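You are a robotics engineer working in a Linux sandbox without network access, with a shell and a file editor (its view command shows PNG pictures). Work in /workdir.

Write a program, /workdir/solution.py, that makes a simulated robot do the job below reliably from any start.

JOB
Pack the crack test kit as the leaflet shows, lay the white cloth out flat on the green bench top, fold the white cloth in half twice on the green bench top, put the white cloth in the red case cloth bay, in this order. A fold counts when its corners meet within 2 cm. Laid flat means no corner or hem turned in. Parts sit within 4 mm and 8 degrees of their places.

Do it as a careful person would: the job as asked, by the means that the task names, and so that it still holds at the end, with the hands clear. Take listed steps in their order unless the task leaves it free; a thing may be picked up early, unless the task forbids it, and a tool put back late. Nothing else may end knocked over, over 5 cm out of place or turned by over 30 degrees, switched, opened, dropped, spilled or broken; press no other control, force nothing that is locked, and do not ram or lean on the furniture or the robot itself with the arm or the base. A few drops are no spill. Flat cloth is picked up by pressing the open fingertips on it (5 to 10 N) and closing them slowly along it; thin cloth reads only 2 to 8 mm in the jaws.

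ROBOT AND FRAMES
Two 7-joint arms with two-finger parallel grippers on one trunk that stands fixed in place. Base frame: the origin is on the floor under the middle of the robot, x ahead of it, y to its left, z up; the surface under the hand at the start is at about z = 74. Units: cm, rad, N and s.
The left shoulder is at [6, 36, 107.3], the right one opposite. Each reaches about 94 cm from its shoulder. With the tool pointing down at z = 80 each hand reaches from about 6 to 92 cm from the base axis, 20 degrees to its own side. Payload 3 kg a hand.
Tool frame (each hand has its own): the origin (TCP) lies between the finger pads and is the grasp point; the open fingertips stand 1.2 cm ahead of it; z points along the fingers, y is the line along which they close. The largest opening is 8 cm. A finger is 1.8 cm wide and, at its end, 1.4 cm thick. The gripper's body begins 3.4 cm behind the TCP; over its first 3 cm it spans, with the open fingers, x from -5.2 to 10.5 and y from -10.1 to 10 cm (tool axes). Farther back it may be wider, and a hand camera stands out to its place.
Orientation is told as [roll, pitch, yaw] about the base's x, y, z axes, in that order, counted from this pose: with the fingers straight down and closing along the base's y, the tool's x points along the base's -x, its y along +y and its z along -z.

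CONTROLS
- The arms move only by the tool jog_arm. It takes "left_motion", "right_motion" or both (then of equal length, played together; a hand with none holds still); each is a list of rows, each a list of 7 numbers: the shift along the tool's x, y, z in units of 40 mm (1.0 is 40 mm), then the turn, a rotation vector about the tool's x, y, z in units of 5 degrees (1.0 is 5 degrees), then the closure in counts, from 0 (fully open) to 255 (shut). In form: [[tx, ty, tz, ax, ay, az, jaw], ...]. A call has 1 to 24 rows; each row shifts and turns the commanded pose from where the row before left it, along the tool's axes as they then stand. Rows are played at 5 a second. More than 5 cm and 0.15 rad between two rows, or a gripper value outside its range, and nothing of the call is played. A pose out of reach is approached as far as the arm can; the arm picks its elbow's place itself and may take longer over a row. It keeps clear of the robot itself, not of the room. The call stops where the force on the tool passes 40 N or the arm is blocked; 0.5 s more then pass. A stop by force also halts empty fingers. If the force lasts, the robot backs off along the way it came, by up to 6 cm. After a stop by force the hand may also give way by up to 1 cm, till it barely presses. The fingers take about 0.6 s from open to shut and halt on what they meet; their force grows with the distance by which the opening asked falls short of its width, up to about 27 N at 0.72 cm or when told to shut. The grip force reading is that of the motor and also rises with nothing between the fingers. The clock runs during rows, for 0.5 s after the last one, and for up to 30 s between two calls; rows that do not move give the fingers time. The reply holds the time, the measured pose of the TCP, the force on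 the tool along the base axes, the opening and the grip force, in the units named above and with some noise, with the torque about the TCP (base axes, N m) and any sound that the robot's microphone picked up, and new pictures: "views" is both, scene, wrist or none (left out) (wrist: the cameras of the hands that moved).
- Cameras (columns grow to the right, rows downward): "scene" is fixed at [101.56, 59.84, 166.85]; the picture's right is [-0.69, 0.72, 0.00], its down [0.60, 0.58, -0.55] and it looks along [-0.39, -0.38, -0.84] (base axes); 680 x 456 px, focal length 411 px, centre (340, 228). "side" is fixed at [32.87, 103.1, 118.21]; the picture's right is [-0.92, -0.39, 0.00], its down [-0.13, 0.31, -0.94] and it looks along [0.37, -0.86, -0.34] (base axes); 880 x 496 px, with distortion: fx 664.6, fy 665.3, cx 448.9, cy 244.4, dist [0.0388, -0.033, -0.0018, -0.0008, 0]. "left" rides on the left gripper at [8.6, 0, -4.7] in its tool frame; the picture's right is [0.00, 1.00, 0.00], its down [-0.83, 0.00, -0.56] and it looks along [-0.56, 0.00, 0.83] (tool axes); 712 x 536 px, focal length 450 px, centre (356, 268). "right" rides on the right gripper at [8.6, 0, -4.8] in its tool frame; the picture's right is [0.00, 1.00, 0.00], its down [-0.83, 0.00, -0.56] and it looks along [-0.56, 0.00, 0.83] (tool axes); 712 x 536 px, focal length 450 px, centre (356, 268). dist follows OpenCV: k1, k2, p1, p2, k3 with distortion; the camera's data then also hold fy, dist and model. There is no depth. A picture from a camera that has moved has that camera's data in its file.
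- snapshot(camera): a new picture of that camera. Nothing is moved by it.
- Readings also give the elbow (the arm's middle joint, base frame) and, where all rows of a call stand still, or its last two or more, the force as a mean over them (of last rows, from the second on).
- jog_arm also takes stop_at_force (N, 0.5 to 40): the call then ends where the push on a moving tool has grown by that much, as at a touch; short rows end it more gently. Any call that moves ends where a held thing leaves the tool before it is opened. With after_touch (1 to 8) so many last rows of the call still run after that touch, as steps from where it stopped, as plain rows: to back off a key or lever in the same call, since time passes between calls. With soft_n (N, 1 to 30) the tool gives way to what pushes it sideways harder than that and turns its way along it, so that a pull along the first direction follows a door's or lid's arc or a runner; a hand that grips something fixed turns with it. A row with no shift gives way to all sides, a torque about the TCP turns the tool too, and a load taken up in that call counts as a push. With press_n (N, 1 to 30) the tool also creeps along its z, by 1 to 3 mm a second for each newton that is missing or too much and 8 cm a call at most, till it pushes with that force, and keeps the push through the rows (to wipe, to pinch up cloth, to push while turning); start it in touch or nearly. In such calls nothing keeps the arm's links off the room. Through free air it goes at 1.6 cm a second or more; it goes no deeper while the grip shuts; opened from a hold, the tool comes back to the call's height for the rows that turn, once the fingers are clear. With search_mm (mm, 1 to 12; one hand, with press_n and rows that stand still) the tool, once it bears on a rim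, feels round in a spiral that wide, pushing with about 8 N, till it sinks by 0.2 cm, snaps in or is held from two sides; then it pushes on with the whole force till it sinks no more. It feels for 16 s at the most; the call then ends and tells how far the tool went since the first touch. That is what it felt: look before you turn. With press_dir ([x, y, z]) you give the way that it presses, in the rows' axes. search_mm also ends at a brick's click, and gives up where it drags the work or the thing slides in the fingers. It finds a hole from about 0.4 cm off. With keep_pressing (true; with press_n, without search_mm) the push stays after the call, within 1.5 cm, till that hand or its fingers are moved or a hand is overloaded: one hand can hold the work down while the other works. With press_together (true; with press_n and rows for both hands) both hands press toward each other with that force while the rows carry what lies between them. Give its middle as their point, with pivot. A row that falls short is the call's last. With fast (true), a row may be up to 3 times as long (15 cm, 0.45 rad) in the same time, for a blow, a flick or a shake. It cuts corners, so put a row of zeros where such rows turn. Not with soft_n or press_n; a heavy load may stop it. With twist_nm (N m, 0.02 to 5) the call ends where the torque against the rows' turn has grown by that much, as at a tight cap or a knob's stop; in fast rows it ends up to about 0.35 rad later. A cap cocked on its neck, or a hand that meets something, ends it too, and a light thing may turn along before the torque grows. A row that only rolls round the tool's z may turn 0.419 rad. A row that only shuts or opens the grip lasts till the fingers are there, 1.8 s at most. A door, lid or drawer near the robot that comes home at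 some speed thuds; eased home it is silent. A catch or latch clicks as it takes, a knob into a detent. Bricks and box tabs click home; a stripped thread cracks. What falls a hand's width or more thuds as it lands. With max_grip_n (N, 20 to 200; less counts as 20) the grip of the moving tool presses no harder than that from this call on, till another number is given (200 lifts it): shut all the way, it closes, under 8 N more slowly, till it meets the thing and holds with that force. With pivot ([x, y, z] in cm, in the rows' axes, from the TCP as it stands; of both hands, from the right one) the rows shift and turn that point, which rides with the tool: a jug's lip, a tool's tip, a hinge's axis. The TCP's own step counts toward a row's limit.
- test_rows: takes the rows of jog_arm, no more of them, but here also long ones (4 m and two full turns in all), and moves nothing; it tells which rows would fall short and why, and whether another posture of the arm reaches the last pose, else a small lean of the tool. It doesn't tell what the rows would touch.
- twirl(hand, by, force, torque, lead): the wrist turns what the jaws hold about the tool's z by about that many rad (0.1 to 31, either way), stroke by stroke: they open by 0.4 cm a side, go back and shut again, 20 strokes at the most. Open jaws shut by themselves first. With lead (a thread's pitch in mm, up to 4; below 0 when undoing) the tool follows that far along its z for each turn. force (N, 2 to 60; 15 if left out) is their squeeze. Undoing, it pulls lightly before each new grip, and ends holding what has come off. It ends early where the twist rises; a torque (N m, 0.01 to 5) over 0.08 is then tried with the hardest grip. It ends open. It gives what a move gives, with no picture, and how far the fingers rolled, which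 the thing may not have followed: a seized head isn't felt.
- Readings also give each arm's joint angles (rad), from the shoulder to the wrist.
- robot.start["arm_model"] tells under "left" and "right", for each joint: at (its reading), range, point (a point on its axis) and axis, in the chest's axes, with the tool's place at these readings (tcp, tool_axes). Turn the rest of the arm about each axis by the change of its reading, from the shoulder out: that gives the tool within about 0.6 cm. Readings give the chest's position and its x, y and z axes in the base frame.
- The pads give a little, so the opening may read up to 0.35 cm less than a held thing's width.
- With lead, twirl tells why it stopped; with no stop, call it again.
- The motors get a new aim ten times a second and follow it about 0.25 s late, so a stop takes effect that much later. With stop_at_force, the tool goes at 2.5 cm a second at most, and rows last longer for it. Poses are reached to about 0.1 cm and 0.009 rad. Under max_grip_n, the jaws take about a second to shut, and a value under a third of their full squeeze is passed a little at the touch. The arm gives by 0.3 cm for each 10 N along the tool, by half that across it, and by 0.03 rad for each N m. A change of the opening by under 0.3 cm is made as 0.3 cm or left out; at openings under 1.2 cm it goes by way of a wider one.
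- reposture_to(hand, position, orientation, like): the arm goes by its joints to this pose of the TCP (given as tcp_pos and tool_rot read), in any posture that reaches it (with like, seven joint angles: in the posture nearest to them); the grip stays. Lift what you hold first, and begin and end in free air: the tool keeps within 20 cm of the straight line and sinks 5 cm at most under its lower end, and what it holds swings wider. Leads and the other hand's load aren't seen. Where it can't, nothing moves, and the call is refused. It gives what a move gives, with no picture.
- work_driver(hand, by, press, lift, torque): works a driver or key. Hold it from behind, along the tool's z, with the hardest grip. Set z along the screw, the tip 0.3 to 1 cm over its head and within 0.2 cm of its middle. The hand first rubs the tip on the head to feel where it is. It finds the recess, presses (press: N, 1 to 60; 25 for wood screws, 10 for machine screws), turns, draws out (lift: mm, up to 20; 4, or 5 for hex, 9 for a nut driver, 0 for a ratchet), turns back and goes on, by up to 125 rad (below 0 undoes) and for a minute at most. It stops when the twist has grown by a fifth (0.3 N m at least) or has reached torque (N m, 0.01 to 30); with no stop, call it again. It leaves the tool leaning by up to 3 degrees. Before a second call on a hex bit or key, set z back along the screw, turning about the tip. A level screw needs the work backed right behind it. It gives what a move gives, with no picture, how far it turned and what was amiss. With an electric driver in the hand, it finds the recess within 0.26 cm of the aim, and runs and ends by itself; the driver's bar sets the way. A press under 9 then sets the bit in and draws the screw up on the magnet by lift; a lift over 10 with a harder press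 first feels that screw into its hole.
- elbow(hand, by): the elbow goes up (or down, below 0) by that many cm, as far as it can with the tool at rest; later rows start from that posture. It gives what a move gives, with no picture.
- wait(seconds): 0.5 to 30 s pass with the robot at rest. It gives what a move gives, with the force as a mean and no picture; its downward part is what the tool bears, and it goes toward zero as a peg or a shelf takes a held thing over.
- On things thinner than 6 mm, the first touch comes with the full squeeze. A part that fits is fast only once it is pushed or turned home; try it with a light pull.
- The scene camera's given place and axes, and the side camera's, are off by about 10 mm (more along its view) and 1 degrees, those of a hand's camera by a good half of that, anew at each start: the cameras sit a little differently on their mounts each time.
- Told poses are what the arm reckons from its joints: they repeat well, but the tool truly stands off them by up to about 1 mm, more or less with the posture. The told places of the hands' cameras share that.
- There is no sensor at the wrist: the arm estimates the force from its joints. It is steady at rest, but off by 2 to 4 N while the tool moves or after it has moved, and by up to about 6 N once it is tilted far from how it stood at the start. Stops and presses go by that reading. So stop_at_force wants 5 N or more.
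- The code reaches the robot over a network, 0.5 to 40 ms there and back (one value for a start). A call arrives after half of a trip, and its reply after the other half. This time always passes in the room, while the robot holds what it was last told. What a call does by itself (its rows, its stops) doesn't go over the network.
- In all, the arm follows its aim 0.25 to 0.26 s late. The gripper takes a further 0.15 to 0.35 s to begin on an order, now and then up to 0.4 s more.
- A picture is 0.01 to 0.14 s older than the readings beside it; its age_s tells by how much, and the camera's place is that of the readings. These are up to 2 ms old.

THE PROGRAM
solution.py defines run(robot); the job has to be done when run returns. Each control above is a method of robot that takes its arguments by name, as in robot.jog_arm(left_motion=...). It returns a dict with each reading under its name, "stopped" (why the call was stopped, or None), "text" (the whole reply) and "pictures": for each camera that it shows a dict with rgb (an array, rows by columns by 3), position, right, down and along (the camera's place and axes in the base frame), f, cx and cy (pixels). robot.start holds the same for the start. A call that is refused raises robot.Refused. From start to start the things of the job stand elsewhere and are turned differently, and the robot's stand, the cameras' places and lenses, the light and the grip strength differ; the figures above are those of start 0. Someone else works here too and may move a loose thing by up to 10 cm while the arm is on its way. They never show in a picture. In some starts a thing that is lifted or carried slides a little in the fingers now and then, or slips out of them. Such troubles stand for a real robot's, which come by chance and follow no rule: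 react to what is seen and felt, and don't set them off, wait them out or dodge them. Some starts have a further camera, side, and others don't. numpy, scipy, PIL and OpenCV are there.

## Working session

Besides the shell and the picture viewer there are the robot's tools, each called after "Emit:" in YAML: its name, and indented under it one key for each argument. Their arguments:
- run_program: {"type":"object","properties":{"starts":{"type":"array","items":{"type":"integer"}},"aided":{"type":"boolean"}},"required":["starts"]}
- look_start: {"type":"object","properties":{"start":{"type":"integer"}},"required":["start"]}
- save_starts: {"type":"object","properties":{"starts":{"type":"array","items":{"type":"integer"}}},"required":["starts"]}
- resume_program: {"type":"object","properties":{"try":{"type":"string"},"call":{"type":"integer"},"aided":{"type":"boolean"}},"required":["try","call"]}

Start 0 reads:
t: 0.0
left_tcp_pos: [51.84, 25.98, 103.5]
left_tool_rot: [0.0, -0.001, 0.0]
left_wrist_force: [0.0, 0.0, 0.0]
left_moment: [0.0, 0.0, 0.0]
left_width: 7.99
left_grip_force: 0.0
left_joint angles: [0.115, -0.192, 0.098, 2.384, 0.023, 0.948, 0.197]
left_elbow: [7.89, 34.99, 139.9]
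right_tcp_pos: [54.54, -23.27, 101.38]
right_tool_rot: [0.0, 0.0, 0.0]
right_wrist_force: [0.0, 0.0, 0.0]
right_moment: [0.0, 0.0, 0.0]
right_width: 7.99
right_grip_force: 0.1
right_joint angles: [0.169, -0.066, 0.087, 2.306, 0.007, 0.904, 0.251]
right_elbow: [11.9, -34.29, 139.4]
chest position: [0.02, -0.01, 107.3]
chest axes: [[1.0, 0.0, 0.0], [0.0, 1.0, 0.0], [0.0, 0.0, 1.0]]
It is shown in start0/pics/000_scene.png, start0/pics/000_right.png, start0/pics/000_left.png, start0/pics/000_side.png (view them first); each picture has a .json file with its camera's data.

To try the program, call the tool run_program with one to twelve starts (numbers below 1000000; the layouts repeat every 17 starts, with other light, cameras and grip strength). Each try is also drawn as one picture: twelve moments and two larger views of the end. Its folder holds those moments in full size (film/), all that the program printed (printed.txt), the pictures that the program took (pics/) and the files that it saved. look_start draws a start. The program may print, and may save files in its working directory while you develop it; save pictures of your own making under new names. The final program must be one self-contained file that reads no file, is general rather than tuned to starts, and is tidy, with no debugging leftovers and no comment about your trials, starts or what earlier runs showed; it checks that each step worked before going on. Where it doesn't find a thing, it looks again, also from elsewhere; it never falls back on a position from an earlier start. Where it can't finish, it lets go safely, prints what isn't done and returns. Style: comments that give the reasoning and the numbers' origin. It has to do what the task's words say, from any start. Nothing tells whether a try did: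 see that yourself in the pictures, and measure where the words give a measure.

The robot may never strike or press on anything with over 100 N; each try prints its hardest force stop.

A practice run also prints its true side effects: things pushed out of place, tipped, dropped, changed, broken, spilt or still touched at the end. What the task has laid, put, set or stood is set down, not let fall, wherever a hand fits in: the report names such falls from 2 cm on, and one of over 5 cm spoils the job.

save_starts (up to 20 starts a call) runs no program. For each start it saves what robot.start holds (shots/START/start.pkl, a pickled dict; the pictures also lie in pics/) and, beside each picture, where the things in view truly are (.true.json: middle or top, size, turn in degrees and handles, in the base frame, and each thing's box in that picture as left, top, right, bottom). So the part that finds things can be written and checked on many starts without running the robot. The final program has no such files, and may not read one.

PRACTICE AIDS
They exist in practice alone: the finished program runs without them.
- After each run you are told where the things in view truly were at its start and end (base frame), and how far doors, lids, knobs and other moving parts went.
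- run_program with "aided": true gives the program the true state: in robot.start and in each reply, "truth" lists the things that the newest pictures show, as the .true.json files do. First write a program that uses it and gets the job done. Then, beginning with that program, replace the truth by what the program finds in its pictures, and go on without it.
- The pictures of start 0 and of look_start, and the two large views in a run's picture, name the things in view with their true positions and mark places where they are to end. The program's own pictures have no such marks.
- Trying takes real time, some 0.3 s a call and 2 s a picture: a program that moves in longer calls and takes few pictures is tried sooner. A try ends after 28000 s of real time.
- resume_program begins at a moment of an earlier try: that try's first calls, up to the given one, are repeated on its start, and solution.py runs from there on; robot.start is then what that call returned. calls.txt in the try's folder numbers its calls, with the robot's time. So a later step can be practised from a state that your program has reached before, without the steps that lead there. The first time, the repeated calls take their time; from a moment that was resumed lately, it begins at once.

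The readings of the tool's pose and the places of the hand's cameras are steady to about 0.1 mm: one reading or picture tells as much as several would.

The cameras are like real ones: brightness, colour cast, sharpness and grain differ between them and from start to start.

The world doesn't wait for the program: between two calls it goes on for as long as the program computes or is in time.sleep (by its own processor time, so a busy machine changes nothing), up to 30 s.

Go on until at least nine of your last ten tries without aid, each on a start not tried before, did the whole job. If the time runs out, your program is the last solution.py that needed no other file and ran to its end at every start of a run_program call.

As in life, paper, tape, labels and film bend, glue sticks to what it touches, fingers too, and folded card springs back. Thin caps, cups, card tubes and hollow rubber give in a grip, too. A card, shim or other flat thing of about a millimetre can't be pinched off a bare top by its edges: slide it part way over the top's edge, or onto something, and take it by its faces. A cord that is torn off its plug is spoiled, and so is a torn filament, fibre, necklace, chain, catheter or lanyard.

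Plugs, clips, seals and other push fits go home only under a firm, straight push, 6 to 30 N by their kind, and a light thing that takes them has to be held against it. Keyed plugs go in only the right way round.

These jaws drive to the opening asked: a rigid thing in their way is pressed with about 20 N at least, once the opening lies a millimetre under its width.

```bash
cd /workdir; ls -laR . | head -50; cat start0/pics/*.json | head -150; nproc; free -g; python3 -c "import cv2, numpy, scipy, sys; print(cv2.__version__, numpy.__version__, scipy.__version__, sys.version)"
```

```text
.:
total 16
drwxr-xr-x  4 agent agent 4096 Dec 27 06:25 .
drwxr-xr-x 22 root  root  4096 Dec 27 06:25 ..
drwxr-xr-x  2 agent agent 4096 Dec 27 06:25 pics
drwxr-xr-x  3 agent agent 4096 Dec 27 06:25 start0

./pics:
total 8
drwxr-xr-x 2 agent agent 4096 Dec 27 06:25 .
drwxr-xr-x 4 agent agent 4096 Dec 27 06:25 ..

./start0:
total 12
drwxr-xr-x 3 agent agent 4096 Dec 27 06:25 .
drwxr-xr-x 4 agent agent 4096 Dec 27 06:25 ..
drwxr-xr-x 2 agent agent 4096 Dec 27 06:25 pics

./start0/pics:
total 1900
drwxr-xr-x 2 agent agent   4096 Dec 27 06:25 .
drwxr-xr-x 3 agent agent   4096 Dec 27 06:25 ..
-rw-r--r-- 1 agent agent    192 Jan  1  1970 000_left.json
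-rw-r--r-- 1 agent agent 486172 Jan  1  1970 000_left.png
-rw-r--r-- 1 agent agent    192 Jan  1  1970 000_right.json
-rw-r--r-- 1 agent agent 401900 Jan  1  1970 000_right.png
-rw-r--r-- 1 agent agent    194 Jan  1  1970 000_scene.json
-rw-r--r-- 1 agent agent 461608 Jan  1  1970 000_scene.png
-rw-r--r-- 1 agent agent    276 Jan  1  1970 000_side.json
-rw-r--r-- 1 agent agent 563252 Jan  1  1970 000_side.png
{"position": [43.3, 25.92, 108.25], "right": [-0.0004, 1.0, 0.0004], "down": [0.8266, 0.0001, 0.5628], "along": [0.5628, 0.0005, -0.8266], "f": 450.5, "cx": 356.0, "cy": 268.0, "age_s": 0.031}{"position": [45.91, -23.26, 106.09], "right": [-0.0, 1.0, 0.0011], "down": [0.8277, -0.0006, 0.5612], "along": [0.5612, 0.0009, -0.8277], "f": 450.5, "cx": 356.0, "cy": 268.0, "age_s": 0.046}{"position": [101.56, 59.84, 166.85], "right": [-0.6924, 0.7215, 0.0], "down": [0.6045, 0.5801, -0.5459], "along": [-0.3939, -0.378, -0.8378], "f": 411.2, "cx": 340.0, "cy": 228.0, "age_s": 0.1}{"position": [32.87, 103.1, 118.21], "right": [-0.9197, -0.3927, 0.0], "down": [-0.1337, 0.3132, -0.9402], "along": [0.3692, -0.8647, -0.3405], "f": 664.6, "cx": 448.9, "cy": 244.4, "fy": 665.3, "dist": [0.0388, -0.033, -0.0018, -0.0008, 0], "model": "radial", "age_s": 0.079}2
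               total        used        free      shared  buff/cache   available
Mem:               3           0           3           0           0           3
Swap:              0           0           0
4.12.0 2.3.5 1.16.1 3.13.15 (main, Aug  5 2026, 12:25:43) [GCC 15.3.0]
```

View /workdir/start0/pics/000_scene.png

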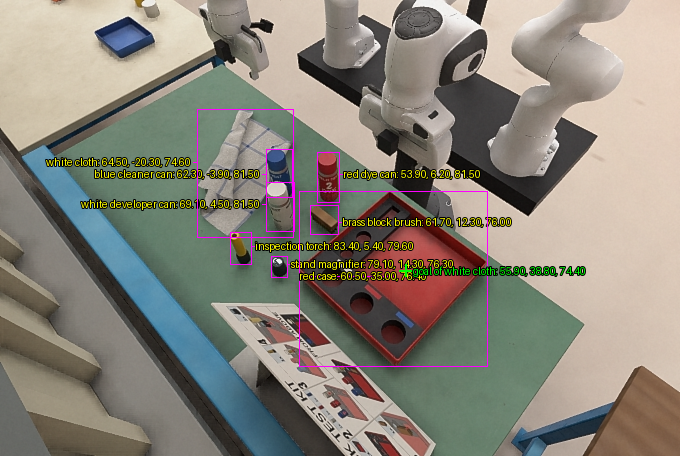

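View /workdir/start0/pics/000_right.png

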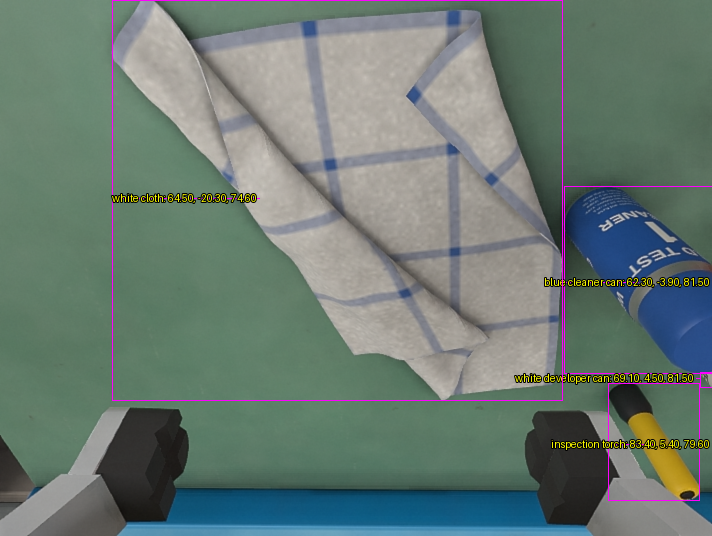

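View /workdir/start0/pics/000_left.png

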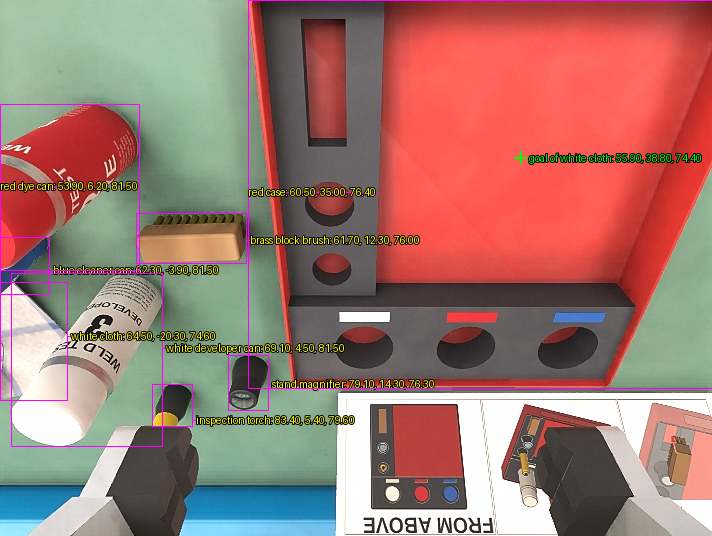

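View /workdir/start0/pics/000_side.png

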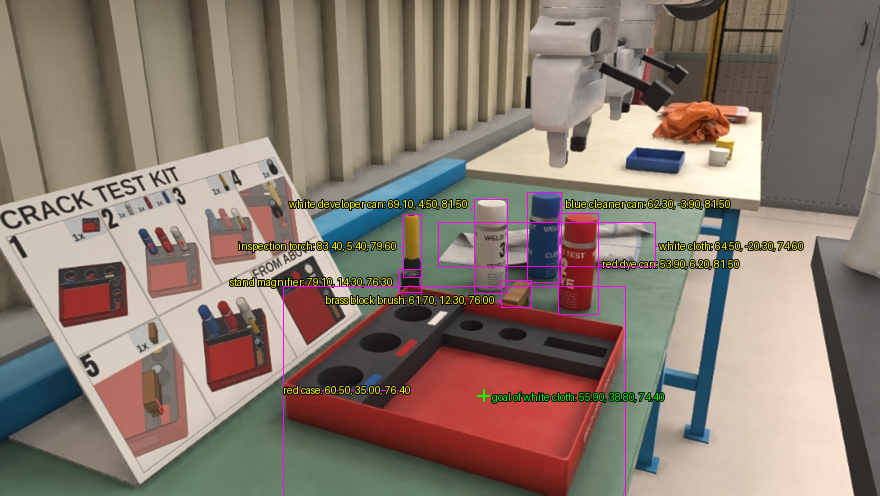

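Emit:
save_starts:
  starts: [0,1,2,3,4,5,6,7,8,9,10,11,12,13,14,15,16]

```text
shots/0: start.pkl, pics/000_scene.true.json, pics/000_right.true.json, pics/000_left.true.json, pics/000_side.true.json
shots/1: start.pkl, pics/000_scene.true.json, pics/000_right.true.json, pics/000_left.true.json, pics/000_side.true.json
shots/2: start.pkl, pics/000_scene.true.json, pics/000_right.true.json, pics/000_left.true.json, pics/000_side.true.json
shots/3: start.pkl, pics/000_scene.true.json, pics/000_right.true.json, pics/000_left.true.json, pics/000_side.true.json
shots/4: start.pkl, pics/000_scene.true.json, pics/000_right.true.json, pics/000_left.true.json, pics/000_side.true.json
shots/5: start.pkl, pics/000_scene.true.json, pics/000_right.true.json, pics/000_left.true.json, pics/000_side.true.json
shots/6: start.pkl, pics/000_scene.true.json, pics/000_right.true.json, pics/000_left.true.json, pics/000_side.true.json
shots/7: start.pkl, pics/000_scene.true.json, pics/000_right.true.json, pics/000_left.true.json, pics/000_side.true.json
shots/8: start.pkl, pics/000_scene.true.json, pics/000_right.true.json, pics/000_left.true.json, pics/000_side.true.json
shots/9: start.pkl, pics/000_scene.true.json, pics/000_right.true.json, pics/000_left.true.json, pics/000_side.true.json
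shots/10: start.pkl, pics/000_scene.true.json, pics/000_right.true.json, pics/000_left.true.json, pics/000_side.true.json
shots/11: start.pkl, pics/000_scene.true.json, pics/000_right.true.json, pics/000_left.true.json, pics/000_side.true.json
shots/12: start.pkl, pics/000_scene.true.json, pics/000_right.true.json, pics/000_left.true.json, pics/000_side.true.json
shots/13: start.pkl, pics/000_scene.true.json, pics/000_right.true.json, pics/000_left.true.json, pics/000_side.true.json
shots/14: start.pkl, pics/000_scene.true.json, pics/000_right.true.json, pics/000_left.true.json, pics/000_side.true.json
shots/15: start.pkl, pics/000_scene.true.json, pics/000_right.true.json, pics/000_left.true.json, pics/000_side.true.json
shots/16: start.pkl, pics/000_scene.true.json, pics/000_right.true.json, pics/000_left.true.json, pics/000_side.true.json
```

```bash
cd /workdir; ls shots/0 shots/0/pics; cat shots/0/pics/000_scene.true.json; echo; python3 -c "
import pickle
d=pickle.load(open('shots/0/start.pkl','rb'))
for k,v in d.items():
    if k!='pictures': print(k,':',v)
for k,v in d['pictures'].items(): print(k,{a:(b if a!='rgb' else b.shape) for a,b in v.items()})
"
```

```text
shots/0:
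pics
start.pkl

shots/0/pics:
000_left.json
000_left.png
000_left.true.json
000_right.json
000_right.png
000_right.true.json
000_scene.json
000_scene.png
000_scene.true.json
000_side.json
000_side.png
000_side.true.json
{"time_s": 0.0, "things": [{"name": "blue cleaner can", "centre": [62.3, -3.9, 81.5], "size": [5.2, 5.2, 15.0], "yaw": 177.0, "tilt": 0, "foot_top_z": [74.0, 89.0], "box": [266, 149, 292, 197]}, {"name": "red dye can", "centre": [53.9, 6.2, 81.5], "size": [5.2, 5.2, 15.0], "yaw": 50.0, "tilt": 0, "foot_top_z": [74.0, 89.0], "box": [317, 152, 339, 202]}, {"name": "white developer can", "centre": [69.1, 4.5, 81.5], "size": [5.2, 5.2, 15.0], "yaw": 162.0, "tilt": 0, "foot_top_z": [74.0, 89.0], "box": [266, 182, 294, 231]}, {"name": "inspection torch", "centre": [83.4, 5.4, 79.6], "size": [3.2, 3.2, 11.2], "yaw": -112.0, "tilt": 0, "foot_top_z": [74.0, 85.2], "box": [230, 232, 251, 264]}, {"name": "stand magnifier", "centre": [79.1, 14.3, 76.3], "size": [3.7, 3.7, 4.6], "yaw": 12.0, "tilt": 0, "foot_top_z": [74.0, 78.6], "box": [271, 256, 287, 277]}, {"name": "brass block brush", "centre": [61.7, 12.3, 76.0], "size": [2.6, 8.0, 4.0], "yaw": 2.0, "tilt": 0, "foot_top_z": [74.0, 78.0], "box": [310, 205, 338, 234]}, {"name": "white cloth", "centre": [64.5, -20.3, 74.6], "corners": [[82.1, -2.6, 74.1], [48.0, -15.8, 74.7], [50.5, -39.0, 75.4], [83.3, -13.5, 74.7]], "top_z": 76.4, "own_corners": [[53.1, -20.0, 74.2], [47.1, -36.6, 74.1], [78.0, -23.4, 74.1], [82.1, -2.6, 74.1]], "lies_open": 0.54, "box": [197, 109, 293, 237]}, {"name": "green bench top", "top": [70.5, 5.0, 74.0], "size": [138.0, 61.0], "yaw": -90.0}, {"name": "red case cloth bay", "top": [55.9, 38.8, 74.4], "size": [22.5, 23.0], "yaw": -90.0}, {"name": "red case", "centre": [60.5, 35.0, 76.4], "size":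 [31.0, 33.0, 4.8], "yaw": -90.0, "tilt": 0, "foot_top_z": [74.0, 78.8], "box": [299, 191, 487, 366]}]}
stopped : None
text : t: 0.0
left_tcp_pos: [51.84, 25.98, 103.5]
left_tool_rot: [0.0, -0.001, 0.0]
left_wrist_force: [0.0, 0.0, 0.0]
left_moment: [0.0, 0.0, 0.0]
left_width: 7.99
left_grip_force: 0.0
left_joint angles: [0.115, -0.192, 0.098, 2.384, 0.023, 0.948, 0.197]
left_elbow: [7.89, 34.99, 139.9]
right_tcp_pos: [54.54, -23.27, 101.38]
right_tool_rot: [0.0, 0.0, 0.0]
right_wrist_force: [0.0, 0.0, 0.0]
right_moment: [0.0, 0.0, 0.0]
right_width: 7.99
right_grip_force: 0.1
right_joint angles: [0.169, -0.066, 0.087, 2.306, 0.007, 0.904, 0.251]
right_elbow: [11.9, -34.29, 139.4]
chest position: [0.02, -0.01, 107.3]
chest axes: [[1.0, 0.0, 0.0], [0.0, 1.0, 0.0], [0.0, 0.0, 1.0]]
t : 0.0
left_tcp_pos : [51.84, 25.98, 103.5]
left_tool_rot : [0.0, -0.001, 0.0]
left_wrist_force : [0.0, 0.0, 0.0]
left_moment : [0.0, 0.0, 0.0]
left_width : 7.99
left_grip_force : 0.0
left_joint angles : [0.115, -0.192, 0.098, 2.384, 0.023, 0.948, 0.197]
left_elbow : [7.89, 34.99, 139.9]
right_tcp_pos : [54.54, -23.27, 101.38]
right_tool_rot : [0.0, 0.0, 0.0]
right_wrist_force : [0.0, 0.0, 0.0]
right_moment : [0.0, 0.0, 0.0]
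right_width : 7.99
right_grip_force : 0.1
right_joint angles : [0.169, -0.066, 0.087, 2.306, 0.007, 0.904, 0.251]
right_elbow : [11.9, -34.29, 139.4]
chest position : [0.02, -0.01, 107.3]
chest axes : [[1.0, 0.0, 0.0], [0.0, 1.0, 0.0], [0.0, 0.0, 1.0]]
arm_model : {'left': {'at': [0.11449, -0.19199, 0.09791, 2.38447, 0.02321, 0.94702, 0.19775], 'range': [[-2.86234, 2.86234], [-1.72788, 1.72788], [-2.86234, 2.86234], [0.10472, 3.03687], [-2.86234, 2.86234], [-0.57596, 3.12414], [-3.64774, 2.07694]], 'point': [[6.0, 36.0, 0.0], [6.0, 36.0, 0.0], [0.01, 36.69, 31.02], [7.92, 34.97, 32.59], [43.2, 27.72, 16.9], [43.2, 27.72, 16.9], [51.84, 25.99, 6.21]], 'axis': [[0.0, 0.0, -1.0], [0.1142, 0.9935, 0.0], [0.1896, -0.0218, -0.9816], [0.2091, 0.9777, 0.0187], [-0.7967, 0.1593, 0.583], [0.1959, 0.9806, -0.0002], [-0.0013, 0.0005, 1.0]], 'slides': [False, False, False, False, False, False, False], 'tcp': [51.85, 25.99, -3.79], 'tool_axes': [[-1.0, -0.0006, -0.0013], [-0.0006, 1.0, -0.0005], [0.0013, -0.0005, -1.0]]}, 'right': {'at': [0.16912, -0.06702, 0.08657, 2.30541, 0.0075, 0.90338, 0.2508], 'range': [[-2.86234, 2.86234], [-1.72788, 1.72788], [-2.86234, 2.86234], [0.10472, 3.03687], [-2.86234, 2.86234], [-0.57596, 3.12414], [-3.64774, 2.07694]], 'point': [[6.0, -36.0, 0.0], [6.0, -36.0, 0.0], [3.92, -36.36, 31.53], [11.88, -34.27, 32.08], [46.02, -25.46, 14.78], [46.02, -25.46, 14.78], [54.54, -23.27, 4.07]], 'axis': [[0.0, 0.0, 1.0], [-0.1683, 0.9857, 0.0], [-0.066, -0.0113, 0.9978], [-0.2527, 0.9675, -0.0058], [0.7606, 0.195, -0.6193], [-0.2483, 0.9687, 0.0001], [-0.0004, 0.0, -1.0]], 'slides': [False, False, False, False, False, False, False], 'tcp': [54.53, -23.27, -5.93], 'tool_axes': [[-1.0, -0.0001, 0.0004], [-0.0001, 1.0, 0.0], [-0.0004, 0.0, -1.0]]}}
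scene {'position': array([101.56,  59.84, 166.85]), 'right': array([-0.6924,  0.7215,  0.    ]), 'down': array([ 0.6045,  0.5801, -0.5459]), 'along': array([-0.3939, -0.378 , -0.8378]), 'f': 411.2, 'cx': 340.0, 'cy': 228.0, 'age_s': 0.1, 'rgb': (456, 680, 3)}
right {'position': array([ 45.91, -23.26, 106.09]), 'right': array([-0.    ,  1.    ,  0.0011]), 'down': array([ 8.277e-01, -6.000e-04,  5.612e-01]), 'along': array([ 0.5612,  0.0009, -0.8277]), 'f': 450.5, 'cx': 356.0, 'cy': 268.0, 'age_s': 0.046, 'rgb': (536, 712, 3)}
left {'position': array([ 43.3 ,  25.92, 108.25]), 'right': array([-4.e-04,  1.e+00,  4.e-04]), 'down': array([8.266e-01, 1.000e-04, 5.628e-01]), 'along': array([ 5.628e-01,  5.000e-04, -8.266e-01]), 'f': 450.5, 'cx': 356.0, 'cy': 268.0, 'age_s': 0.031, 'rgb': (536, 712, 3)}
side {'position': array([ 32.87, 103.1 , 118.21]), 'right': array([-0.9197, -0.3927,  0.    ]), 'down': array([-0.1337,  0.3132, -0.9402]), 'along': array([ 0.3692, -0.8647, -0.3405]), 'f': 664.6, 'cx': 448.9, 'cy': 244.4, 'fy': 665.3, 'dist': array([ 0.0388, -0.033 , -0.0018, -0.0008,  0.    ]), 'model': 'radial', 'age_s': 0.079, 'rgb': (496, 880, 3)}
```

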